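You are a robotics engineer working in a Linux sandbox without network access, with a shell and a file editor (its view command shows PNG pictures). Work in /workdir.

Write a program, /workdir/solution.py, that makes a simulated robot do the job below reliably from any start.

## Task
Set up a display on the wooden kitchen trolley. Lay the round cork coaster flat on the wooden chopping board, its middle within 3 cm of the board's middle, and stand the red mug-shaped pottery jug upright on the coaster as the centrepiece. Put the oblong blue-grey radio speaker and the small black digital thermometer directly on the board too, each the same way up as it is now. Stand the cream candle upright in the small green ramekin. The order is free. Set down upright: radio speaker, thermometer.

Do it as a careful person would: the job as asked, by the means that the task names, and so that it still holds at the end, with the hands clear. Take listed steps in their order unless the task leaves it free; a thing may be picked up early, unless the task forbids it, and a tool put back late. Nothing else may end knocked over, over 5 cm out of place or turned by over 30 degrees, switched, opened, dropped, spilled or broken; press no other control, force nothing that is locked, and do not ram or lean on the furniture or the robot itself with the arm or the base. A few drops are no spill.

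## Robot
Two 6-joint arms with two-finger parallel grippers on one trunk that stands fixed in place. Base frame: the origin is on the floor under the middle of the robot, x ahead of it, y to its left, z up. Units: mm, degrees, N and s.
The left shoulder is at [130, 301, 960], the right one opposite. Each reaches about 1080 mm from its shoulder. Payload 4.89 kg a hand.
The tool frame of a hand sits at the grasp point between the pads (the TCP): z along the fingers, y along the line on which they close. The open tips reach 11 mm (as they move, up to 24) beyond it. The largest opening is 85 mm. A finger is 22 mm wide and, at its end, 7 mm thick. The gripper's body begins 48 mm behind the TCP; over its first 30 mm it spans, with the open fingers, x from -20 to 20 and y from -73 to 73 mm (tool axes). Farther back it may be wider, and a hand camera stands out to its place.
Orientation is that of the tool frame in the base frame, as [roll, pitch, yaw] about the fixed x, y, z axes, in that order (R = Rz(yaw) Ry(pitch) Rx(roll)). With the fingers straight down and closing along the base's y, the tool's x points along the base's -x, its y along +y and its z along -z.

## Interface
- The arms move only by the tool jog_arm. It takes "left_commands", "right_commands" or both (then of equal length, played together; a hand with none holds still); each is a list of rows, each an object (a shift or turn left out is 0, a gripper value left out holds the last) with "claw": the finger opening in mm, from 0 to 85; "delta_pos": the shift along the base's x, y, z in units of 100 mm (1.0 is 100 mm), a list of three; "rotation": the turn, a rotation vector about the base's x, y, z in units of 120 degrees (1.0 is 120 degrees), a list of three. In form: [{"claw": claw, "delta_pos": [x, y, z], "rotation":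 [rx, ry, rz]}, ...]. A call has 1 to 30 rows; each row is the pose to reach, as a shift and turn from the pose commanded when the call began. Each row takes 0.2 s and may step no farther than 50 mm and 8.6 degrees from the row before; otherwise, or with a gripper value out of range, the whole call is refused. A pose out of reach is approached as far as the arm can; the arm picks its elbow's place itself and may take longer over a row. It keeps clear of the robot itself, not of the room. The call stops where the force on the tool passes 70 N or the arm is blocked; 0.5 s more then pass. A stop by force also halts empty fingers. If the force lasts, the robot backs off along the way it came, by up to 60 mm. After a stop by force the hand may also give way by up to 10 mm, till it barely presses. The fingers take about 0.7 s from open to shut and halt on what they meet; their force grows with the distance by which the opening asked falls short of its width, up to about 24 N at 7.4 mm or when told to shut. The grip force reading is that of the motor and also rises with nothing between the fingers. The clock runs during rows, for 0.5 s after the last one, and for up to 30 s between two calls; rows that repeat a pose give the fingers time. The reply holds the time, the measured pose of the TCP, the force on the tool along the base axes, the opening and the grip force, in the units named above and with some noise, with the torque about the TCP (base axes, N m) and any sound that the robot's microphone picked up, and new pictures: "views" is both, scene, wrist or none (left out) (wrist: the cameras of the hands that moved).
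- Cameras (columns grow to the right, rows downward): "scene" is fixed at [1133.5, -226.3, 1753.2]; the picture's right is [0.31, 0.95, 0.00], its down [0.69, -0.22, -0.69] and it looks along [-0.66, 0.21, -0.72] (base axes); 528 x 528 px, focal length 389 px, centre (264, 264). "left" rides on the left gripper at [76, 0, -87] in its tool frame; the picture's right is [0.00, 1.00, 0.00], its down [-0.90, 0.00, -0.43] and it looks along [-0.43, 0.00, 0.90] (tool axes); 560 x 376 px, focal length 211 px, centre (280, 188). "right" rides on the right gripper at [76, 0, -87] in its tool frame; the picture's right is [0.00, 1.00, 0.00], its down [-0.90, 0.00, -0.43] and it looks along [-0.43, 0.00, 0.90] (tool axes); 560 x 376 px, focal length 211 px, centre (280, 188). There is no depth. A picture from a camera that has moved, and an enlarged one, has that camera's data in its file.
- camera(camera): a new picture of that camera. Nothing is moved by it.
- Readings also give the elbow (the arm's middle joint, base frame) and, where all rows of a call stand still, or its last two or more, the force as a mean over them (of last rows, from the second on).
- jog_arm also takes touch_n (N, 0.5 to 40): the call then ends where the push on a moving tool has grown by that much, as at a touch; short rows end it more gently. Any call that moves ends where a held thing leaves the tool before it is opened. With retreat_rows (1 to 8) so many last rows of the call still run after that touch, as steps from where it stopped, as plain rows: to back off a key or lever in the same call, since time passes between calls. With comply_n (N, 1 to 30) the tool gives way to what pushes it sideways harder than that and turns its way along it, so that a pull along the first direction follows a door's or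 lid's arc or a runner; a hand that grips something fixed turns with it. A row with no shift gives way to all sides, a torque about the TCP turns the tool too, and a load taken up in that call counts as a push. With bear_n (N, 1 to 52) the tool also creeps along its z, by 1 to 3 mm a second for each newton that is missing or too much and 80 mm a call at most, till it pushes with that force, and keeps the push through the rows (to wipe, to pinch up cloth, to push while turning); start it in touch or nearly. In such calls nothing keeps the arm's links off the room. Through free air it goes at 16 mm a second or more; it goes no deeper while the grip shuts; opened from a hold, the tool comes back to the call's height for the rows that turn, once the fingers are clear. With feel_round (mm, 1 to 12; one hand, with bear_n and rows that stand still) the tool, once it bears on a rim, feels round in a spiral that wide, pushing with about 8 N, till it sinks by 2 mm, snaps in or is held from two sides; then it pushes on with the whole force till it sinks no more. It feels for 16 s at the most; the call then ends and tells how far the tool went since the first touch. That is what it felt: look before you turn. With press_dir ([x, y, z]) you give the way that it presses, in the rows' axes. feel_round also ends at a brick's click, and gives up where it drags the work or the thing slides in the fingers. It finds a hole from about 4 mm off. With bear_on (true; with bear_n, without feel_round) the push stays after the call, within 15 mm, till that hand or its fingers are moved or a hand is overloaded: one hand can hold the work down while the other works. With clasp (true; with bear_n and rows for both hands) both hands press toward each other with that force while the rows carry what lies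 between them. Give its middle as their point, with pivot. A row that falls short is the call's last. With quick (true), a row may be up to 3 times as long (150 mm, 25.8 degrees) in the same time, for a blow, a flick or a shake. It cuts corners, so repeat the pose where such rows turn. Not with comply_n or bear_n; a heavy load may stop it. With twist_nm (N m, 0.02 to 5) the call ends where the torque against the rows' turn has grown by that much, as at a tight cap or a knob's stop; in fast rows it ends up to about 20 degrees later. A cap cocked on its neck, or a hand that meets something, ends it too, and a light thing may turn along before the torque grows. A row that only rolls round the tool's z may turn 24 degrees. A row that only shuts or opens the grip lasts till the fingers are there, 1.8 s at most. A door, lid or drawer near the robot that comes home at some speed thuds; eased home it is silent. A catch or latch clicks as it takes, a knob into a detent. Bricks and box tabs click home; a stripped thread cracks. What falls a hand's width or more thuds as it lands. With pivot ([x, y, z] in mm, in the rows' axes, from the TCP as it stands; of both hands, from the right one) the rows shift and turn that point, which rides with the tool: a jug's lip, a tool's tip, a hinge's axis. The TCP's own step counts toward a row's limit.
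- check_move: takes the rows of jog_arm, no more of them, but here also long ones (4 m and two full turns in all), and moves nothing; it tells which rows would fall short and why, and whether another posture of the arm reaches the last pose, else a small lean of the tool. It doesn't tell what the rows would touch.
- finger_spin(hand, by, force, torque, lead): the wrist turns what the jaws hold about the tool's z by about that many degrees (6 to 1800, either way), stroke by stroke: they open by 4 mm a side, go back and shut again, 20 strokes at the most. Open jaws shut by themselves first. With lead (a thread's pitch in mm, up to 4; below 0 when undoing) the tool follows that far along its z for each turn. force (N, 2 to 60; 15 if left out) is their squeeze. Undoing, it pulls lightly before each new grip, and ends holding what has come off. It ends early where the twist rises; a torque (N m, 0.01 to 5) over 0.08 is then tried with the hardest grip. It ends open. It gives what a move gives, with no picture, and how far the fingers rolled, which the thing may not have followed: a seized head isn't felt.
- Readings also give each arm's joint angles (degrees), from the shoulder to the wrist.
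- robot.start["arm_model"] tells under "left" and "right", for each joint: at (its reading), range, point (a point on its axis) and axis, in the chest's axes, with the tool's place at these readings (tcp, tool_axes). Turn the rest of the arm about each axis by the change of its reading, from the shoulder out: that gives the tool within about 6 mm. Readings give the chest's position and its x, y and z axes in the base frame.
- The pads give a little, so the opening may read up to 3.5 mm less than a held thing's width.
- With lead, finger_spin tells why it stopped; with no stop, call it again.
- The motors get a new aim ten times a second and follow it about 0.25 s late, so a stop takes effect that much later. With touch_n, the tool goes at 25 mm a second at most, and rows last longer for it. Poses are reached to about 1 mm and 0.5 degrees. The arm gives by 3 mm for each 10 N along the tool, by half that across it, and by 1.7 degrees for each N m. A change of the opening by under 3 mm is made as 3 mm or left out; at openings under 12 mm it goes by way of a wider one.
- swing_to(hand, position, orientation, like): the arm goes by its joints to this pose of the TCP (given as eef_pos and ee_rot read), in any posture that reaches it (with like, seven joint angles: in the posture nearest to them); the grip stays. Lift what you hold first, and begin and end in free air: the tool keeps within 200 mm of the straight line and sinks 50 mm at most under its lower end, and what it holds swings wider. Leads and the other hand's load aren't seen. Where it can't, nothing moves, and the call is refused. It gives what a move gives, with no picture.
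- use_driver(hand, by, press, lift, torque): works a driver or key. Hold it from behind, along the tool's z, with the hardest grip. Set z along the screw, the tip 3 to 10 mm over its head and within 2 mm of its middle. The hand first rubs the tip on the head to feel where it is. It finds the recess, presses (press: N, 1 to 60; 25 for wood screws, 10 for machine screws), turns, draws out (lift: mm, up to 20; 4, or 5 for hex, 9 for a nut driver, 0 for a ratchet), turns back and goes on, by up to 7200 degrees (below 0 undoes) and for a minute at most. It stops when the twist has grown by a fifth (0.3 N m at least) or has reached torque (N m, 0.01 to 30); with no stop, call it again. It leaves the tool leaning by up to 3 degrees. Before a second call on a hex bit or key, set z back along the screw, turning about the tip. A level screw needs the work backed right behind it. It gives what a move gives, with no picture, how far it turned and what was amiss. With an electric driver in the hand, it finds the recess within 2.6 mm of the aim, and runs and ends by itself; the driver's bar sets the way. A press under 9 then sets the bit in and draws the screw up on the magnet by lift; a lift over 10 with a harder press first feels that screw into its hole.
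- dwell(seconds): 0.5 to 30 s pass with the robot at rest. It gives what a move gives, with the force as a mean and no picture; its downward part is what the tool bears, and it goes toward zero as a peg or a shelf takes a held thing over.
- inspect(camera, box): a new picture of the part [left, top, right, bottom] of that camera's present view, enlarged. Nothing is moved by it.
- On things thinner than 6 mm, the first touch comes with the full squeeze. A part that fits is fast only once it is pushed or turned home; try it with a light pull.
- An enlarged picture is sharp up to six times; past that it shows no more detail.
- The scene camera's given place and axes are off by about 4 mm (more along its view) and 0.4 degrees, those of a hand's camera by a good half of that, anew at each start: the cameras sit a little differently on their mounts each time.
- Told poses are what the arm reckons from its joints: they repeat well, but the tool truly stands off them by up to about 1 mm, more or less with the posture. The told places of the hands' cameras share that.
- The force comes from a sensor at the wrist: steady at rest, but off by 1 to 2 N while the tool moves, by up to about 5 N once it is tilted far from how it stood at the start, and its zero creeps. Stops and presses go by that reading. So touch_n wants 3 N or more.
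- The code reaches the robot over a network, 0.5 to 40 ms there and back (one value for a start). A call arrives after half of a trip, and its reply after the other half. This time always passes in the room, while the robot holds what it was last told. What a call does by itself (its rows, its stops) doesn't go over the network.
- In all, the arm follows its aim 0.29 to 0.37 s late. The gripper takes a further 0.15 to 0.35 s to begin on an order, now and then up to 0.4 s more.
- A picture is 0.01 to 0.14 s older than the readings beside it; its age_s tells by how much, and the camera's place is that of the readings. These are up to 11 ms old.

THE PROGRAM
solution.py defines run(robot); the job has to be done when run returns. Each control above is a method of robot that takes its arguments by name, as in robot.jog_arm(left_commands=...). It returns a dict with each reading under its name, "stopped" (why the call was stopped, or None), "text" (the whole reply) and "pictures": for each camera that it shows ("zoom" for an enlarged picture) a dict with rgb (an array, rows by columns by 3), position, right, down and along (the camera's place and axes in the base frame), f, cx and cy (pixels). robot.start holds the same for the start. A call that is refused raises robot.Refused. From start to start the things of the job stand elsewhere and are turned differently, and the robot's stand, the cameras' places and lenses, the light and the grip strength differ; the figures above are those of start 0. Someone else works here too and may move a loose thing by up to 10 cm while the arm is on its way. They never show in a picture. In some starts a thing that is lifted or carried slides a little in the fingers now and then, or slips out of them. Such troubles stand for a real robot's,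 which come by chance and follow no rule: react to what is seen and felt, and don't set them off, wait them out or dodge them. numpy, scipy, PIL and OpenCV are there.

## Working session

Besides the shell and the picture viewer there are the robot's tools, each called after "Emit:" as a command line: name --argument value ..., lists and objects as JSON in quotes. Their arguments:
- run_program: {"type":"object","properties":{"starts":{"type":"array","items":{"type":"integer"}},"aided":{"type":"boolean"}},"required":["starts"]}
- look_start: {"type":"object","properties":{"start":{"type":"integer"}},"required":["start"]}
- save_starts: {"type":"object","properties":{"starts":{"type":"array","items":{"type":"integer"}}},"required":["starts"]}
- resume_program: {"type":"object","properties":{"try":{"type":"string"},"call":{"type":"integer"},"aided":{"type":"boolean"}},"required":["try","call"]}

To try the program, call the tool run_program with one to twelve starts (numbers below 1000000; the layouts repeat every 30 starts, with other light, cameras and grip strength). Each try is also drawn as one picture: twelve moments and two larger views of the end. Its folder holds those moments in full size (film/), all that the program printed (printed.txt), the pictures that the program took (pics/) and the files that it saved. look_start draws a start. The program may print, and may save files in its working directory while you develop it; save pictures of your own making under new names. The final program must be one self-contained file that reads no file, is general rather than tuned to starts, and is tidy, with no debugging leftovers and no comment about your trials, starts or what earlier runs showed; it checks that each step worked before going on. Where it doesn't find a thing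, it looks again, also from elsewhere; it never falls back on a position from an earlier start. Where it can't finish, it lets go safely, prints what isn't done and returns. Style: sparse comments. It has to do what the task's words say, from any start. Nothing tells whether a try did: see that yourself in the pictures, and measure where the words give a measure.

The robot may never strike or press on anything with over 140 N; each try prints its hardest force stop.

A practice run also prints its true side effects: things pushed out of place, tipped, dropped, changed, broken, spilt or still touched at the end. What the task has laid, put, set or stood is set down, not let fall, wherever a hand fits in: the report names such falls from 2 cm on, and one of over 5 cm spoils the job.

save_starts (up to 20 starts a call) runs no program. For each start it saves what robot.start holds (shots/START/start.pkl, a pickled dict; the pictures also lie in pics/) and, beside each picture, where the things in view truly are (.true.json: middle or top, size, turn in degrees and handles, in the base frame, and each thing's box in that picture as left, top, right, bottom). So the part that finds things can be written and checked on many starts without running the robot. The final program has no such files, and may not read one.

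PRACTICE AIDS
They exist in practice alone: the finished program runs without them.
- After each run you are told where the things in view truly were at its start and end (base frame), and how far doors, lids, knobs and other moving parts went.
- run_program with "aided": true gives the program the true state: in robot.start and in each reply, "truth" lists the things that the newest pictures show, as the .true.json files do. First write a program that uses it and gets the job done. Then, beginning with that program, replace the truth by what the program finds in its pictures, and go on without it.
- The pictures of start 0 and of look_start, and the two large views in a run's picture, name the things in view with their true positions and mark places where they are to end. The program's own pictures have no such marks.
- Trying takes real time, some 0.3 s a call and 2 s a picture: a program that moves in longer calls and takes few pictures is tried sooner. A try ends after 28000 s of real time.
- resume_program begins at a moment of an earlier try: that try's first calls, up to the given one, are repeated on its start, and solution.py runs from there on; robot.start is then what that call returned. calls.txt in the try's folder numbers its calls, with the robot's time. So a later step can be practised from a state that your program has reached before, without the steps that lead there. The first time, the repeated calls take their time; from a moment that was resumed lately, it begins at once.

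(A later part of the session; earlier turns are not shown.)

Emit:
run_program --starts '[13,14,15,16,17,18,19,20,21,22,23,24]' --aided true

```text
start 13: the program ran to its end; ended at 413 s after 261 calls; force stops 0; side effects: none; picture: runs/016_start13/film.png
truly, at the start (base frame, mm): cork coaster middle [815.0, 100.0, 902.0], turned 0.0 degrees; chopping board middle [495.0, 187.0, 909.0], turned 10.0 degrees; pottery jug middle [820.0, 271.0, 950.0], turned 90.0 degrees; radio speaker middle [470.0, 495.0, 931.0], turned 0.0 degrees; room thermometer middle [351.0, 498.0, 927.0], turned 84.0 degrees; candle middle [489.0, 417.0, 950.0], turned 3.0 degrees; ramekin middle [634.0, 473.0, 922.0], turned -20.0 degrees; cocoa sachet middle [735.0, 461.0, 971.0], turned -69.0 degrees; cocoa sachet middle [748.0, 490.0, 974.0], turned -159.0 degrees; cocoa sachet middle [764.0, 448.0, 974.0], turned 21.0 degrees
truly, at the end (base frame, mm): cork coaster middle [495.0, 187.0, 920.0], turned 1.0 degrees; chopping board middle [495.0, 187.0, 909.0], turned 10.0 degrees; pottery jug middle [494.0, 207.0, 973.0], turned 90.0 degrees; radio speaker middle [359.0, 162.0, 949.0], turned -80.0 degrees; room thermometer middle [653.0, 142.0, 945.0], turned 100.0 degrees; candle middle [633.0, 474.0, 955.0], turned 3.0 degrees; ramekin middle [634.0, 473.0, 922.0], turned -20.0 degrees; wooden turner middle [935.0, 415.0, 1042.0], turned -126.0 degrees; wooden spoon middle [914.0, 450.0, 1043.0], turned -180.0 degrees; cocoa sachet middle [764.0, 448.0, 974.0], turned 21.0 degrees; cocoa sachet middle [735.0, 461.0, 971.0], turned -69.0 degrees; cocoa sachet middle [748.0, 490.0, 974.0], turned -159.0 degrees; cocoa sachet middle [777.0,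 477.0, 971.0], turned 111.0 degrees; onion middle [763.0, 377.0, 932.0], turned 0.0 degrees; sachet tin middle [756.0, 469.0, 957.0], turned -2.0 degrees; white wine bottle middle [1012.0, 335.0, 1050.0], turned 25.0 degrees
truly, parts that move: kitchen trolley drawer slides from 0 (shut) to 280 (open) mm: 0 at the start, 0 to 0 on the way, 0 at the end
The display is set up.

start 14: the program ran to its end; ended at 412 s after 258 calls; force stops 0; side effects: none; picture: runs/016_start14/film.png
truly, at the start (base frame, mm): cork coaster middle [815.0, 100.0, 902.0], turned 0.0 degrees; chopping board middle [559.0, 206.0, 909.0], turned -2.0 degrees; pottery jug middle [820.0, 271.0, 950.0], turned 90.0 degrees; radio speaker middle [470.0, 495.0, 931.0], turned 0.0 degrees; room thermometer middle [352.0, 416.0, 927.0], turned 113.0 degrees; candle middle [460.0, 409.0, 950.0], turned 121.0 degrees; ramekin middle [630.0, 469.0, 922.0], turned -135.0 degrees; cocoa sachet middle [735.0, 461.0, 971.0], turned -69.0 degrees; cocoa sachet middle [748.0, 490.0, 974.0], turned -159.0 degrees; cocoa sachet middle [764.0, 448.0, 974.0], turned 21.0 degrees; cocoa sachet middle [777.0, 477.0, 971.0], turned 111.0 degrees; sachet tin middle [756.0, 469.0, 957.0], turned -2.0 degrees; onion middle [763.0, 377.0, 932.0], turned 0.0 degrees; wooden spoon middle [914.0, 450.0, 1043.0], turned -180.0 degrees; kitchen trolley drawer middle [590.0, 209.0, 804.0], slid to 0.0 (shut 0.0, open 280.0); wooden turner middle [935.0, 415.0, 1042.0], turned -126.0 degrees
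truly, at the end (base frame, mm): cork coaster middle [559.0, 206.0, 920.0], turned 1.0 degrees; chopping board middle [559.0, 206.0, 909.0], turned -2.0 degrees; pottery jug middle [556.0, 227.0, 973.0], turned 91.0 degrees; radio speaker middle [419.0, 210.0, 949.0], turned 88.0 degrees; room thermometer middle [705.0, 129.0, 945.0], turned 89.0 degrees; candle middle [628.0, 469.0, 955.0], turned 122.0 degrees; ramekin middle [630.0, 469.0, 922.0], turned -135.0 degrees
truly, parts that move: kitchen trolley drawer slides from 0 (shut) to 280 (open) mm: 0 at the start, 0 to 0 on the way, 0 at the end
The display is set up.

start 15: the program ran to its end; ended at 403 s after 255 calls; force stops 0; side effects: none; picture: runs/016_start15/film.png
truly, at the start (base frame, mm): cork coaster middle [815.0, 79.0, 902.0], turned 163.0 degrees; chopping board middle [490.0, 214.0, 909.0], turned 179.0 degrees; pottery jug middle [804.0, 246.0, 950.0], turned 11.0 degrees; radio speaker middle [470.0, 495.0, 931.0], turned 0.0 degrees; room thermometer middle [337.0, 461.0, 927.0], turned -110.0 degrees; candle middle [490.0, 415.0, 950.0], turned 172.0 degrees; ramekin middle [635.0, 470.0, 922.0], turned 110.0 degrees; cocoa sachet middle [735.0, 461.0, 971.0], turned -69.0 degrees; cocoa sachet middle [748.0, 490.0, 974.0], turned -159.0 degrees; cocoa sachet middle [764.0, 448.0, 974.0], turned 21.0 degrees
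truly, at the end (base frame, mm): cork coaster middle [491.0, 214.0, 920.0], turned 164.0 degrees; chopping board middle [490.0, 214.0, 909.0], turned 179.0 degrees; pottery jug middle [509.0, 215.0, 973.0], turned 12.0 degrees; radio speaker middle [353.0, 213.0, 949.0], turned 89.0 degrees; room thermometer middle [639.0, 141.0, 945.0], turned -91.0 degrees; candle middle [633.0, 472.0, 955.0], turned -178.0 degrees; ramekin middle [635.0, 470.0, 922.0], turned 110.0 degrees; wooden turner middle [935.0, 415.0, 1042.0], turned -126.0 degrees; wooden spoon middle [914.0, 450.0, 1043.0], turned -180.0 degrees; cocoa sachet middle [764.0, 448.0, 974.0], turned 21.0 degrees; cocoa sachet middle [735.0, 461.0, 971.0], turned -69.0 degrees; cocoa sachet middle [748.0, 490.0, 974.0], turned -159.0 degrees; cocoa sachet middle [777.0, 477.0, 971.0], turned 111.0 degrees; onion middle [763.0, 377.0, 932.0], turned 0.0 degrees; nylon spoon middle [935.0, 485.0, 1039.0], turned 120.0 degrees; wooden spoon middle [976.0, 414.0, 1043.0], turned -60.0 degrees
truly, parts that move: kitchen trolley drawer slides from 0 (shut) to 280 (open) mm: 0 at the start, 0 to 0 on the way, 0 at the end
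The display is set up.

start 16: the program ran to its end; ended at 403 s after 254 calls; force stops 0; side effects: none; picture: runs/016_start16/film.png
truly, at the start (base frame, mm): cork coaster middle [815.0, 150.0, 902.0], turned 0.0 degrees; chopping board middle [559.0, 256.0, 909.0], turned -2.0 degrees; pottery jug middle [820.0, 321.0, 950.0], turned 90.0 degrees; radio speaker middle [409.0, 546.0, 931.0], turned 6.0 degrees; room thermometer middle [551.0, 454.0, 927.0], turned 169.0 degrees; candle middle [464.0, 454.0, 950.0], turned 117.0 degrees; ramekin middle [642.0, 471.0, 922.0], turned -4.0 degrees; cocoa sachet middle [735.0, 511.0, 971.0], turned -69.0 degrees; cocoa sachet middle [748.0, 540.0, 974.0], turned -159.0 degrees; cocoa sachet middle [764.0, 498.0, 974.0], turned 21.0 degrees; sachet tin middle [756.0, 519.0, 957.0], turned -2.0 degrees; cocoa sachet middle [777.0, 527.0, 971.0], turned 111.0 degrees; onion middle [763.0, 427.0, 932.0], turned 0.0 degrees; wooden spoon middle [914.0, 500.0, 1043.0], turned -180.0 degrees
truly, at the end (base frame, mm): cork coaster middle [559.0, 257.0, 920.0], turned 1.0 degrees; chopping board middle [559.0, 256.0, 909.0], turned -2.0 degrees; pottery jug middle [558.0, 278.0, 973.0], turned 90.0 degrees; radio speaker middle [420.0, 262.0, 949.0], turned 88.0 degrees; room thermometer middle [704.0, 178.0, 945.0], turned 88.0 degrees; candle middle [644.0, 472.0, 955.0], turned 117.0 degrees; ramekin middle [642.0, 471.0, 922.0], turned -4.0 degrees
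truly, parts that move: kitchen trolley drawer slides from 0 (shut) to 280 (open) mm: 0 at the start, 0 to 0 on the way, 0 at the end
The display is set up.

start 17: the program ran to its end; ended at 394 s after 245 calls; force stops 0; side effects: none; picture: runs/016_start17/film.png
truly, at the start (base frame, mm): cork coaster middle [815.0, 100.0, 902.0], turned 0.0 degrees; chopping board middle [559.0, 206.0, 909.0], turned -2.0 degrees; pottery jug middle [820.0, 271.0, 950.0], turned 90.0 degrees; radio speaker middle [470.0, 495.0, 931.0], turned 0.0 degrees; room thermometer middle [399.0, 413.0, 927.0], turned 113.0 degrees; candle middle [519.0, 416.0, 950.0], turned -16.0 degrees; ramekin middle [628.0, 450.0, 922.0], turned -123.0 degrees; cocoa sachet middle [735.0, 461.0, 971.0], turned -69.0 degrees; cocoa sachet middle [748.0, 490.0, 974.0], turned -159.0 degrees
truly, at the end (base frame, mm): cork coaster middle [559.0, 206.0, 920.0], turned 1.0 degrees; chopping board middle [559.0, 206.0, 909.0], turned -2.0 degrees; pottery jug middle [557.0, 227.0, 973.0], turned 93.0 degrees; radio speaker middle [423.0, 207.0, 949.0], turned 88.0 degrees; room thermometer middle [706.0, 132.0, 945.0], turned 88.0 degrees; candle middle [628.0, 451.0, 955.0], turned -16.0 degrees; ramekin middle [628.0, 450.0, 922.0], turned -123.0 degrees
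truly, parts that move: kitchen trolley drawer slides from 0 (shut) to 280 (open) mm: 0 at the start, 0 to 0 on the way, 0 at the end
The display is set up.

start 18: the program ran to its end; ended at 398 s after 254 calls; force stops 0; side effects: none; picture: runs/016_start18/film.png
truly, at the start (base frame, mm): cork coaster middle [815.0, 150.0, 902.0], turned 0.0 degrees; chopping board middle [498.0, 210.0, 909.0], turned 179.0 degrees; pottery jug middle [829.0, 293.0, 950.0], turned 104.0 degrees; radio speaker middle [470.0, 545.0, 931.0], turned 0.0 degrees; room thermometer middle [390.0, 442.0, 927.0], turned -72.0 degrees; candle middle [550.0, 456.0, 950.0], turned -108.0 degrees; ramekin middle [648.0, 467.0, 922.0], turned -90.0 degrees; cocoa sachet middle [735.0, 511.0, 971.0], turned -69.0 degrees; cocoa sachet middle [748.0, 540.0, 974.0], turned -159.0 degrees; cocoa sachet middle [764.0, 498.0, 974.0], turned 21.0 degrees; sachet tin middle [756.0, 519.0, 957.0], turned -2.0 degrees; cocoa sachet middle [777.0, 527.0, 971.0], turned 111.0 degrees; onion middle [763.0, 427.0, 932.0], turned 0.0 degrees
truly, at the end (base frame, mm): cork coaster middle [498.0, 211.0, 920.0], turned 1.0 degrees; chopping board middle [498.0, 210.0, 909.0], turned 179.0 degrees; pottery jug middle [490.0, 230.0, 973.0], turned 107.0 degrees; radio speaker middle [359.0, 212.0, 949.0], turned 89.0 degrees; room thermometer middle [643.0, 137.0, 945.0], turned -92.0 degrees; candle middle [650.0, 469.0, 955.0], turned -108.0 degrees; ramekin middle [648.0, 467.0, 922.0], turned -90.0 degrees; wooden turner middle [935.0, 465.0, 1042.0], turned -126.0 degrees; wooden spoon middle [914.0, 500.0, 1043.0], turned -180.0 degrees; cocoa sachet middle [764.0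, 498.0, 974.0], turned 21.0 degrees; cocoa sachet middle [735.0, 511.0, 971.0], turned -69.0 degrees; onion middle [764.0, 427.0, 932.0], turned 0.0 degrees; cocoa sachet middle [748.0, 540.0, 974.0], turned -159.0 degrees; wooden spoon middle [976.0, 464.0, 1043.0], turned -60.0 degrees; cocoa sachet middle [777.0, 527.0, 971.0], turned 111.0 degrees; nylon spoon middle [935.0, 535.0, 1039.0], turned 120.0 degrees
truly, parts that move: kitchen trolley drawer slides from 0 (shut) to 280 (open) mm: 0 at the start, 0 to 0 on the way, 0 at the end
The display is set up.

start 19: the program ran to its end; ended at 480 s after 304 calls; force stops 0; side effects: none; picture: runs/016_start19/film.png
truly, at the start (base frame, mm): cork coaster middle [789.0, 79.0, 902.0], turned 56.0 degrees; chopping board middle [483.0, 195.0, 909.0], turned -4.0 degrees; pottery jug middle [820.0, 271.0, 950.0], turned 90.0 degrees; radio speaker middle [470.0, 495.0, 931.0], turned 0.0 degrees; room thermometer middle [344.0, 482.0, 927.0], turned -74.0 degrees; candle middle [450.0, 415.0, 950.0], turned 115.0 degrees; ramekin middle [633.0, 491.0, 922.0], turned 2.0 degrees; kitchen trolley drawer middle [590.0, 209.0, 804.0], slid to 0.0 (shut 0.0, open 280.0); cocoa sachet middle [735.0, 461.0, 971.0], turned -69.0 degrees; cocoa sachet middle [748.0, 490.0, 974.0], turned -159.0 degrees; cocoa sachet middle [764.0, 448.0, 974.0], turned 21.0 degrees; cocoa sachet middle [777.0, 477.0, 971.0], turned 111.0 degrees; sachet tin middle [756.0, 469.0, 957.0], turned -2.0 degrees
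truly, at the end (base frame, mm): cork coaster middle [483.0, 196.0, 920.0], turned 58.0 degrees; chopping board middle [483.0, 195.0, 909.0], turned -4.0 degrees; pottery jug middle [483.0, 218.0, 973.0], turned 94.0 degrees; radio speaker middle [343.0, 206.0, 949.0], turned 86.0 degrees; room thermometer middle [624.0, 117.0, 945.0], turned -94.0 degrees; candle middle [634.0, 491.0, 955.0], turned 112.0 degrees; ramekin middle [633.0, 491.0, 922.0], turned 2.0 degrees; wooden turner middle [935.0, 415.0, 1042.0], turned -126.0 degrees; wooden spoon middle [914.0, 450.0, 1043.0], turned -180.0 degrees; cocoa sachet middle [764.0, 448.0, 974.0], turned 21.0 degrees; cocoa sachet middle [735.0, 461.0, 971.0], turned -69.0 degrees; cocoa sachet middle [748.0, 490.0, 974.0], turned -159.0 degrees; cocoa sachet middle [777.0, 477.0, 971.0], turned 111.0 degrees; onion middle [763.0, 377.0, 932.0], turned 0.0 degrees; nylon spoon middle [935.0, 485.0, 1039.0], turned 120.0 degrees; sachet tin middle [756.0, 469.0, 957.0], turned -2.0 degrees
truly, parts that move: kitchen trolley drawer slides from 0 (shut) to 280 (open) mm: 0 at the start, 0 to 0 on the way, 0 at the end
Looking again: the jug slides too far in the fingers.
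The display is set up.

start 20: the program ran to its end; ended at 403 s after 250 calls; force stops 0; side effects: none; picture: runs/016_start20/film.png
truly, at the start (base frame, mm): cork coaster middle [815.0, 150.0, 902.0], turned 0.0 degrees; chopping board middle [559.0, 256.0, 909.0], turned -2.0 degrees; pottery jug middle [820.0, 321.0, 950.0], turned 90.0 degrees; radio speaker middle [470.0, 545.0, 931.0], turned 0.0 degrees; room thermometer middle [409.0, 455.0, 927.0], turned 96.0 degrees; candle middle [520.0, 450.0, 950.0], turned 0.0 degrees; ramekin middle [628.0, 519.0, 922.0], turned -133.0 degrees; cocoa sachet middle [735.0, 511.0, 971.0], turned -69.0 degrees; cocoa sachet middle [748.0, 540.0, 974.0], turned -159.0 degrees; cocoa sachet middle [764.0, 498.0, 974.0], turned 21.0 degrees; cocoa sachet middle [777.0, 527.0, 971.0], turned 111.0 degrees; sachet tin middle [756.0, 519.0, 957.0], turned -2.0 degrees; onion middle [763.0, 427.0, 932.0], turned 0.0 degrees; wooden spoon middle [914.0, 500.0, 1043.0], turned -180.0 degrees; nylon spoon middle [935.0, 535.0, 1039.0], turned 120.0 degrees; wooden turner middle [935.0, 465.0, 1042.0], turned -126.0 degrees
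truly, at the end (base frame, mm): cork coaster middle [559.0, 256.0, 920.0], turned 1.0 degrees; chopping board middle [559.0, 256.0, 909.0], turned -2.0 degrees; pottery jug middle [558.0, 277.0, 973.0], turned 90.0 degrees; radio speaker middle [421.0, 263.0, 949.0], turned 88.0 degrees; room thermometer middle [703.0, 181.0, 945.0], turned 88.0 degrees; candle middle [629.0, 521.0, 955.0], turned 0.0 degrees; ramekin middle [628.0, 519.0, 922.0], turned -133.0 degrees
truly, parts that move: kitchen trolley drawer slides from 0 (shut) to 280 (open) mm: 0 at the start, 0 to 0 on the way, 0 at the end
The display is set up.

start 21: the program ran to its end; ended at 428 s after 269 calls; force stops 0; side effects: none; picture: runs/016_start21/film.png
truly, at the start (base frame, mm): cork coaster middle [815.0, 100.0, 902.0], turned 0.0 degrees; chopping board middle [559.0, 206.0, 909.0], turned -2.0 degrees; pottery jug middle [820.0, 271.0, 950.0], turned 90.0 degrees; radio speaker middle [470.0, 495.0, 931.0], turned 0.0 degrees; room thermometer middle [349.0, 451.0, 927.0], turned -91.0 degrees; candle middle [410.0, 415.0, 950.0], turned 73.0 degrees; ramekin middle [654.0, 487.0, 922.0], turned 179.0 degrees; cocoa sachet middle [748.0, 490.0, 974.0], turned -159.0 degrees; cocoa sachet middle [735.0, 461.0, 971.0], turned -69.0 degrees; cocoa sachet middle [764.0, 448.0, 974.0], turned 21.0 degrees; cocoa sachet middle [777.0, 477.0, 971.0], turned 111.0 degrees; sachet tin middle [756.0, 469.0, 957.0], turned -2.0 degrees; onion middle [763.0, 377.0, 932.0], turned 0.0 degrees; wooden spoon middle [914.0, 450.0, 1043.0], turned -180.0 degrees
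truly, at the end (base frame, mm): cork coaster middle [559.0, 207.0, 920.0], turned 0.0 degrees; chopping board middle [559.0, 206.0, 909.0], turned -2.0 degrees; pottery jug middle [558.0, 228.0, 973.0], turned 90.0 degrees; radio speaker middle [422.0, 209.0, 949.0], turned 88.0 degrees; room thermometer middle [703.0, 130.0, 945.0], turned -92.0 degrees; candle middle [655.0, 487.0, 955.0], turned 88.0 degrees; ramekin middle [654.0, 487.0, 922.0], turned 179.0 degrees
truly, parts that move: kitchen trolley drawer slides from 0 (shut) to 280 (open) mm: 0 at the start, 0 to 0 on the way, 0 at the end
The display is set up.

start 22: the program ran to its end; ended at 408 s after 258 calls; force stops 0; side effects: none; picture: runs/016_start22/film.png
truly, at the start (base frame, mm): cork coaster middle [815.0, 100.0, 902.0], turned 0.0 degrees; chopping board middle [526.0, 151.0, 909.0], turned -4.0 degrees; pottery jug middle [828.0, 229.0, 950.0], turned 87.0 degrees; radio speaker middle [470.0, 495.0, 931.0], turned 0.0 degrees; room thermometer middle [387.0, 337.0, 927.0], turned 21.0 degrees; candle middle [497.0, 402.0, 950.0], turned 111.0 degrees; ramekin middle [629.0, 443.0, 922.0], turned -105.0 degrees; cocoa sachet middle [735.0, 461.0, 971.0], turned -69.0 degrees; cocoa sachet middle [748.0, 490.0, 974.0], turned -159.0 degrees; cocoa sachet middle [764.0, 448.0, 974.0], turned 21.0 degrees; sachet tin middle [756.0, 469.0, 957.0], turned -2.0 degrees; cocoa sachet middle [777.0, 477.0, 971.0], turned 111.0 degrees; onion middle [763.0, 377.0, 932.0], turned 0.0 degrees
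truly, at the end (base frame, mm): cork coaster middle [526.0, 152.0, 920.0], turned 1.0 degrees; chopping board middle [526.0, 151.0, 909.0], turned -4.0 degrees; pottery jug middle [526.0, 174.0, 973.0], turned 88.0 degrees; radio speaker middle [390.0, 156.0, 949.0], turned 86.0 degrees; room thermometer middle [669.0, 69.0, 945.0], turned 86.0 degrees; candle middle [630.0, 443.0, 955.0], turned 111.0 degrees; ramekin middle [629.0, 443.0, 922.0], turned -105.0 degrees; wooden turner middle [935.0, 415.0, 1042.0], turned -126.0 degrees; wooden spoon middle [914.0, 450.0, 1043.0], turned -180.0 degrees; cocoa sachet middle [764.0, 448.0, 974.0], turned 21.0 degrees; cocoa sachet middle [735.0, 461.0, 971.0], turned -69.0 degrees; cocoa sachet middle [748.0, 490.0, 974.0], turned -159.0 degrees; cocoa sachet middle [777.0, 477.0, 971.0], turned 111.0 degrees; onion middle [763.0, 377.0, 932.0], turned 0.0 degrees; nylon spoon middle [935.0, 485.0, 1039.0], turned 120.0 degrees; wooden spoon middle [976.0, 414.0, 1043.0], turned -60.0 degrees
The display is set up.

start 23: the program ran to its end; ended at 414 s after 242 calls; force stops 0; side effects: none; picture: runs/016_start23/film.png
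truly, at the start (base frame, mm): cork coaster middle [815.0, 100.0, 902.0], turned 0.0 degrees; chopping board middle [559.0, 206.0, 909.0], turned -2.0 degrees; pottery jug middle [820.0, 271.0, 950.0], turned 90.0 degrees; radio speaker middle [470.0, 495.0, 931.0], turned 0.0 degrees; room thermometer middle [418.0, 423.0, 927.0], turned 130.0 degrees; candle middle [520.0, 400.0, 950.0], turned 0.0 degrees; ramekin middle [618.0, 433.0, 922.0], turned -79.0 degrees; cocoa sachet middle [735.0, 461.0, 971.0], turned -69.0 degrees; cocoa sachet middle [748.0, 490.0, 974.0], turned -159.0 degrees; kitchen trolley drawer middle [590.0, 209.0, 804.0], slid to 0.0 (shut 0.0, open 280.0); cocoa sachet middle [764.0, 448.0, 974.0], turned 21.0 degrees; sachet tin middle [756.0, 469.0, 957.0], turned -2.0 degrees; cocoa sachet middle [777.0, 477.0, 971.0], turned 111.0 degrees
truly, at the end (base frame, mm): cork coaster middle [560.0, 207.0, 920.0], turned 1.0 degrees; chopping board middle [559.0, 206.0, 909.0], turned -2.0 degrees; pottery jug middle [559.0, 231.0, 973.0], turned 91.0 degrees; radio speaker middle [423.0, 210.0, 949.0], turned 88.0 degrees; room thermometer middle [703.0, 133.0, 945.0], turned 88.0 degrees; candle middle [620.0, 435.0, 955.0], turned 0.0 degrees; ramekin middle [618.0, 433.0, 922.0], turned -79.0 degrees
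truly, parts that move: kitchen trolley drawer slides from 0 (shut) to 280 (open) mm: 0 at the start, 0 to 0 on the way, 0 at the end
The display is set up.

start 24: the program ran to its end; ended at 417 s after 264 calls; force stops 0; side effects: none; picture: runs/016_start24/film.png
truly, at the start (base frame, mm): cork coaster middle [815.0, 100.0, 902.0], turned 0.0 degrees; chopping board middle [490.0, 168.0, 909.0], turned 6.0 degrees; pottery jug middle [820.0, 271.0, 950.0], turned 90.0 degrees; radio speaker middle [463.0, 478.0, 931.0], turned 175.0 degrees; room thermometer middle [415.0, 382.0, 927.0], turned -169.0 degrees; candle middle [490.0, 396.0, 950.0], turned 163.0 degrees; ramekin middle [644.0, 388.0, 922.0], turned 0.0 degrees; cocoa sachet middle [735.0, 461.0, 971.0], turned -69.0 degrees; cocoa sachet middle [748.0, 490.0, 974.0], turned -159.0 degrees; cocoa sachet middle [764.0, 448.0, 974.0], turned 21.0 degrees; sachet tin middle [756.0, 469.0, 957.0], turned -2.0 degrees; cocoa sachet middle [777.0, 477.0, 971.0], turned 111.0 degrees; onion middle [763.0, 377.0, 932.0], turned 0.0 degrees
truly, at the end (base frame, mm): cork coaster middle [490.0, 170.0, 920.0], turned 2.0 degrees; chopping board middle [490.0, 168.0, 909.0], turned 6.0 degrees; pottery jug middle [489.0, 193.0, 973.0], turned 92.0 degrees; radio speaker middle [352.0, 158.0, 949.0], turned 96.0 degrees; room thermometer middle [645.0, 117.0, 945.0], turned -84.0 degrees; candle middle [645.0, 390.0, 955.0], turned 163.0 degrees; ramekin middle [644.0, 388.0, 922.0], turned 0.0 degrees; wooden turner middle [935.0, 415.0, 1042.0], turned -126.0 degrees; wooden spoon middle [914.0, 450.0, 1043.0], turned -180.0 degrees; cocoa sachet middle [764.0, 448.0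, 974.0], turned 21.0 degrees; cocoa sachet middle [735.0, 461.0, 971.0], turned -69.0 degrees; cocoa sachet middle [748.0, 490.0, 974.0], turned -159.0 degrees; cocoa sachet middle [777.0, 477.0, 971.0], turned 111.0 degrees; onion middle [764.0, 377.0, 932.0], turned 0.0 degrees; nylon spoon middle [935.0, 485.0, 1039.0], turned 120.0 degrees; sachet tin middle [756.0, 469.0, 957.0], turned -2.0 degrees
truly, parts that move: kitchen trolley drawer slides from 0 (shut) to 280 (open) mm: 0 at the start, 0 to 0 on the way, 0 at the end
The display is set up.
```

```bash
cd /workdir; python3 tools/sum.py 016
```

```text
== runs/016_start13 261  413.2 END cpu 45 low can0.54
== runs/016_start14 258  412.3 END cpu 46 low coa0.48
    203  333.9   HAND speaker fit 0.67 slide [ 0.8  6.5 -2.8] true [0.  0.1] err [0.4 6.4] tilt 2
    206  337.1   HAND speaker fit 0.67 slide [ 0.8  6.8 -3.5] true [0.2 0.4] err [0.1 6.4] tilt 1
== runs/016_start15 255  403.2 END cpu 43 low 
     27   54.5   HAND candle fit 0.81 slide [0. 0. 0.] true [3.1 0.5] err [-3.1 -0.5] tilt 0
    120  226.5   HAND thermometer fit 0.92 slide [ 0.8  2.5 -2.5] true [-0.2  3.2] err [ 0.6 -0.7] tilt 0
    218  358.7   HAND jug fit 0.73 slide [ 1.8 13.2  0. ] true [ 2.8 15.2] err [-1.1 -1.9] tilt 1
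== runs/016_start16 254  402.9 END cpu 42 low 
     26   53.5   HAND candle fit 0.81 slide [-0.8  0.   0. ] true [-3.1  0.2] err [ 2.3 -0.2] tilt 0
    193  319.9   HAND speaker fit 0.65 slide [ 0.8  6.5 -0.8] true [-2.1  0.4] err [2.8 6.1] tilt 0
    195  321.3   HAND speaker fit 0.68 slide [ 0.8  6.5 -0.8] true [-2.1  0.3] err [2.8 6.2] tilt 1
    199  325.6   HAND speaker fit 0.61 slide [ 0.8  7.5 -1.8] true [-1.5  0.5] err [2. 7.] tilt 1
    202  328.9   HAND speaker fit 0.63 slide [ 0.8  7.2 -1.5] true [-2.1  0.3] err [2.7 7. ] tilt 0
== runs/016_start17 245  394.2 END cpu 41 low 
== runs/016_start18 254  398.2 END cpu 43 low can0.48
     26   52.7   HAND candle fit 0.81 slide [0. 0. 0.] true [-3.   0.5] err [ 3.  -0.5] tilt 0
== runs/016_start19 304  479.7 END cpu 60 low can0.45
     31   61.3   HAND candle fit 0.70 slide [ 1.8 -1.  -1.5] true [-2.   4.3] err [ 3.2 -5.2] tilt 0
     33   63.8   HAND candle fit 0.71 slide [ 2.5 -1.5 -1.5] true [-1.7  4.2] err [ 3.7 -5.6] tilt 0
     37   68.4   HAND candle fit 0.74 slide [ 2.5 -1.8 -1.8] true [-2.3  4. ] err [ 4.2 -5.7] tilt 0
     41   74.4   HAND candle fit 0.78 slide [ 1.8 -1.  -1.5] true [-1.8  4.3] err [ 3.  -5.2] tilt 0
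     43   76.7   HAND candle fit 0.76 slide [ 2.5 -1.5 -1.5] true [-1.2  3.7] err [ 3.2 -5.1] tilt 0
     45   79.1   HAND candle fit 0.74 slide [ 2.5 -1.5 -0.8] true [-2.2  3.6] err [ 4.4 -5.1] tilt 0
    240  393.7   HAND jug fit 0.77 slide [ 0.8 33.2  0. ] true [-0.2 34.6] err [ 0.9 -1.3] tilt 1
    240  393.7 TROUBLE lift the jug slides too far in the fingers
    275  442.8   HAND jug fit 0.77 slide [-5.  16.8  0. ] true [-5.3 17.5] err [ 0.3 -0.8] tilt 0
== runs/016_start20 250  402.9 END cpu 44 low can0.38
     26   52.6   HAND candle fit 0.79 slide [0. 0. 0.] true [-3.2 -0.4] err [3.2 0.4] tilt 0
== runs/016_start21 269  427.6 END cpu 48 low can0.38
== runs/016_start22 258  408.1 END cpu 44 low 
    117  223.1   HAND thermometer fit 0.92 slide [ 0.   0.  -0.8] true [3.  0.3] err [-3.1 -0.3] tilt 0
    235  378.0   HAND jug fit 0.82 slide [0.8 0.  0.8] true [ 3.1 -0.4] err [-2.   0.2] tilt 0
== runs/016_start23 242  413.5 END cpu 46 low 
    107  222.2   HAND speaker fit 0.88 slide [0.  1.5 0. ] true [3.5 0.5] err [-3.5  1. ] tilt 0
    123  241.9   HAND speaker fit 0.66 slide [0.8 6.5 0. ] true [3.1 0.3] err [-2.3  6.2] tilt 0
    125  243.5   HAND speaker fit 0.67 slide [ 0.8  6.5 -1. ] true [3.4 1.1] err [-2.7  5.4] tilt 0
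    127  245.8   HAND speaker fit 0.61 slide [0.8 7.2 0. ] true [3.  0.9] err [-2.2  6.4] tilt 0
    129  248.3   HAND speaker fit 0.61 slide [ 0.8  7.2 -1. ] true [3.  1.1] err [-2.3  6.2] tilt 0
    131  250.7   HAND speaker fit 0.58 slide [ 1.5  7.2 -1.5] true [2.8 1.1] err [-1.5  6.2] tilt 0
    134  254.0   HAND speaker fit 0.59 slide [ 1.5  8.  -1.8] true [3.5 0.9] err [-2.2  7.2] tilt 0
    155  294.0   HAND thermometer fit 0.92 slide [-0.8  0.8  0. ] true [3.1 0.5] err [-3.8  0.2] tilt 0
== runs/016_start24 264  417.3 END cpu 43 low 
    179  308.3   HAND speaker fit 0.74 slide [ 0.8 -1.8 -6.8] true [0.4 0.2] err [ 0.4 -1.8] tilt 0
```

```bash
cd /workdir && ls && wc -l src/*.py && cat src/a_head.py src/b_things.py
```

```text
__pycache__
out
pics
runs
shots
solution.py
src
src_v1
start0
tools
   69 src/a_head.py
  135 src/b_things.py
  420 src/c_vision.py
   93 src/d_motion.py
  167 src/e_plan.py
  329 src/f_job.py
 1213 total
"""Set up a display on the kitchen trolley: coaster, jug, speaker and thermometer on the board, candle in the ramekin.

The left hand looks, drags and carries from above. The coaster is wider than the jaws, so it is dragged over the
trolley's front edge, where the right hand takes it by its faces. Units: mm, degrees, N.
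"""
from dataclasses import dataclass, field, replace

import cv2
import numpy as np
from scipy.optimize import least_squares
from scipy.spatial.transform import Rotation

UP = np.array([0.0, 0.0, 1.0])
TOP = 900.0
GROOVE_INSET, RIM_INSET = 20.0, 3.0
RAMEKIN_FLOOR = 6.0
WOOD = np.array([215.0, 188.0, 145.0]) / 255
CELL = 2.0
GRID = np.stack(np.meshgrid(np.arange(160, 1000, CELL), np.arange(-100, 720, CELL), indexing="ij"), -1)
FLOOR = np.dstack([GRID, np.zeros(GRID.shape[:2])])
EVERYWHERE = np.ones(GRID.shape[:2], bool)

ORDER = ("candle", "coaster", "thermometer", "speaker", "jug")
BASES = {"jug": "coaster", "candle": "ramekin"}
FAR_REACHES, NEAR_REACHES = (12, 9, 6, 4, 2.5, 2.5), (5, 4, 2.5, 2.5)
PLAUSIBLE = 0.33
CONVINCING = {"jug": 0.45, "ramekin": 0.45, "speaker": 0.45, "coaster": 0.5, "candle": 0.35, "thermometer": 0.35}

CRUISE = 1075.0
HEADROOM = 16.0
STRIDE = 28.0
PARK = np.array([450.0, -400.0, 1200.0])
SURVEY_HEIGHT = 1300.0
STATIONS = (((400, 305, 180), (680, 305, 180)), ((570, 200, 90), (570, 430, 270)),
            ((380, 130, 135), (420, 470, 225), (660, 130, 135), (660, 450, 225)))
WIDE, CLOSE, NEAR = (120, 0, 440, 215), (130, 60, 430, 262), (24, 0, 536, 344)
DRAG_GAP = 20.0
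PINCH_AZIMUTH, PINCH_DEPTH = 68.0, 22.0


def heading(angle):
    return np.array([np.cos(np.radians(angle)), np.sin(np.radians(angle)), 0.0])


def bearing(v):
    return float(np.degrees(np.arctan2(v[1], v[0])))


def at_height(point, z):
    return np.array([point[0], point[1], z], float)


def wrap(angle, period=360.0):
    return (angle + period / 2) % period - period / 2


def turn(axis, angle):
    return Rotation.from_rotvec(np.asarray(axis, float) * angle, degrees=True).as_matrix()


def ring(radius, z, n=36):
    a = np.linspace(0, 2 * np.pi, n, endpoint=False)
    return np.c_[radius * np.cos(a), radius * np.sin(a), np.full(n, float(z))]


def ramp(x, zero, one):
    return np.clip((x - zero) / (one - zero), 0, 1)


# ---------------------------------------------------------------- things

@dataclass(frozen=True)
class Shape:
    """A rounded box, an upright cylinder ("disc") or a cylinder lying along its own x ("roll")."""
    kind: str
    size: tuple
    rounding: float = 0.0

    def points(self):
        x, y, z = self.size
        if self.kind == "disc":
            return np.vstack([ring(x / 2 - self.rounding, 0), ring(x / 2, z)])
        if self.kind == "roll":
            return np.vstack([ring(y / 2, end * x / 2)[:, [2, 0, 1]] for end in (-1, 1)]) + UP * z / 2
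        r = self.rounding
        ball = np.vstack([ring(np.cos(a), np.sin(a), 16) for a in np.radians(np.arange(-90, 91, 22.5))])
        core = np.array([[i, j, k] for i in (-1, 1) for j in (-1, 1) for k in (-1, 1)]) * (np.array(self.size) / 2 - r)
        return np.vstack([c + r * ball[(ball * c >= -1e-6).all(1)] for c in core]) + UP * z / 2


SHAPES = {
    "trolley": Shape("box", (555, 490, 0.1)),
    "board": Shape("box", (400, 274, 18), 2),
    "coaster": Shape("disc", (100, 100, 5)),
    "jug": Shape("disc", (69, 69, 100), 2),
    "candle": Shape("disc", (50, 50, 100)),
    "ramekin": Shape("disc", (85, 85, 44), 4),
    "speaker": Shape("box", (170, 55, 62), 18),
    "thermometer": Shape("box", (56, 22, 55), 3),
    "tin": Shape("disc", (84, 84, 146)),
    "onion": Shape("disc", (62, 62, 62)),
}
POINTS = {}
HANDLE = np.array([[r, 0, z] for r, z in ((44, 90), (52, 90), (60, 90), (68, 86), (70, 72), (70, 58), (68, 44),
                                          (60, 34), (50, 32))], float)


@dataclass
class Thing:
    name: str
    shape: Shape
    foot: np.ndarray
    yaw: float = 0.0
    score: float = 0.0
    lean: np.ndarray = field(default_factory=lambda: np.eye(3))

    @property
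    def axes(self):
        return self.lean @ turn(UP, self.yaw)

    @property
    def tilt(self):
        return float(np.degrees(np.arccos(np.clip(self.lean[2, 2], -1, 1))))

    @property
    def top(self):
        return self.foot[2] + self.shape.size[2]

    @property
    def upright(self):
        return self.shape == SHAPES[self.name]

    def world(self, local):
        return np.asarray(local, float) @ self.axes.T + self.foot

    def local(self, points):
        return (points - self.foot) @ self.axes

    def points(self):
        if self.shape not in POINTS:
            POINTS[self.shape] = self.shape.points()
        return self.world(POINTS[self.shape])

    def marks(self):
        """Points whose outline shows best in pictures: the board's groove, the ramekin's rim, else the whole body."""
        corner = np.array(self.shape.size) * [0.5, 0.5, 1]
        if self.name == "board":
            return self.world((corner - [GROOVE_INSET, GROOVE_INSET, 0]) * [[1, 1, 1], [1, -1, 1], [-1, -1, 1], [-1, 1, 1]])
        return self.world(ring(corner[0] - RIM_INSET, corner[2])) if self.name == "ramekin" else self.points()

    def outside(self, points):
        """Signed distance of points from the footprint, seen from above."""
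        p = self.local(points)[..., :2]
        half = np.array(self.shape.size[:2]) / 2
        if self.shape.kind == "disc":
            return np.linalg.norm(p, axis=-1) - half[0]
        q = np.abs(p) - half
        return np.linalg.norm(np.maximum(q, 0), axis=-1) + np.minimum(q.max(-1), 0)

    def distance(self, points):
        """Signed distance of points from the column under the thing's top."""
        side, above = self.outside(points), points[..., 2] - self.top
        return np.hypot(np.maximum(side, 0), np.maximum(above, 0)) + np.minimum(np.maximum(side, above), 0)

    def parts(self):
        if self.name != "jug" or not self.upright:
            return [self]
        return [self, Thing("handle", Shape("box", (46, 12, 96)), self.world([53, 0, 0]), self.yaw)]

    def shifted(self, step):
        return replace(self, foot=self.foot + [step[0], step[1], 0], yaw=self.yaw + step[2] * (self.shape.kind != "disc"))

    def posed(self, foot, axes):
        lean = Rotation.align_vectors([axes[:, 2]], [UP])[0].as_matrix()
        return replace(self, foot=foot, yaw=bearing(lean.T @ axes[:, 0]), lean=lean)


SHOULDER = Thing("shoulder", Shape("disc", (130, 130, 135)), np.array([130.0, 301.0, TOP]))


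def apart(a, b):
    return float(np.linalg.norm(np.asarray(a)[:2] - np.asarray(b)[:2]))


def tip_reach(gap):
    """How far the fingertips stand beyond the TCP at this opening."""
    return float(np.sqrt(57.5 ** 2 - (gap / 2 - 5.6) ** 2)) - 33.0


def hand_boxes(gap):
    """The hand as boxes (low corner, high corner) in the tool frame."""
    g, t = gap / 2, tip_reach(gap)
    finger = [((-11, g, t - 7), (11, g + 8, t)), ((-11, g, t - 38), (11, g + 14, t - 7)),
              ((-16, g, t - 54), (16, g + 30, t - 36)), ((-20, 10, -95), (20, 62 + gap / 8, t - 62))]
    mirrored = [((a[0], -b[1], a[2]), (b[0], -a[1], b[2])) for a, b in finger]
    body = [((-38, -40, -150), (38, 40, -62)), ((-58, -17, -108), (-36, 17, -58)), ((60, -22, -112), (94, 22, -76))]
    return finger + mirrored + body


def box_points(low, high, step):
    axes = [np.linspace(a, b, max(2, int(np.ceil((b - a) / step)) + 1)) for a, b in zip(low, high)]
    return np.stack(np.meshgrid(*axes), -1).reshape(-1, 3)
```

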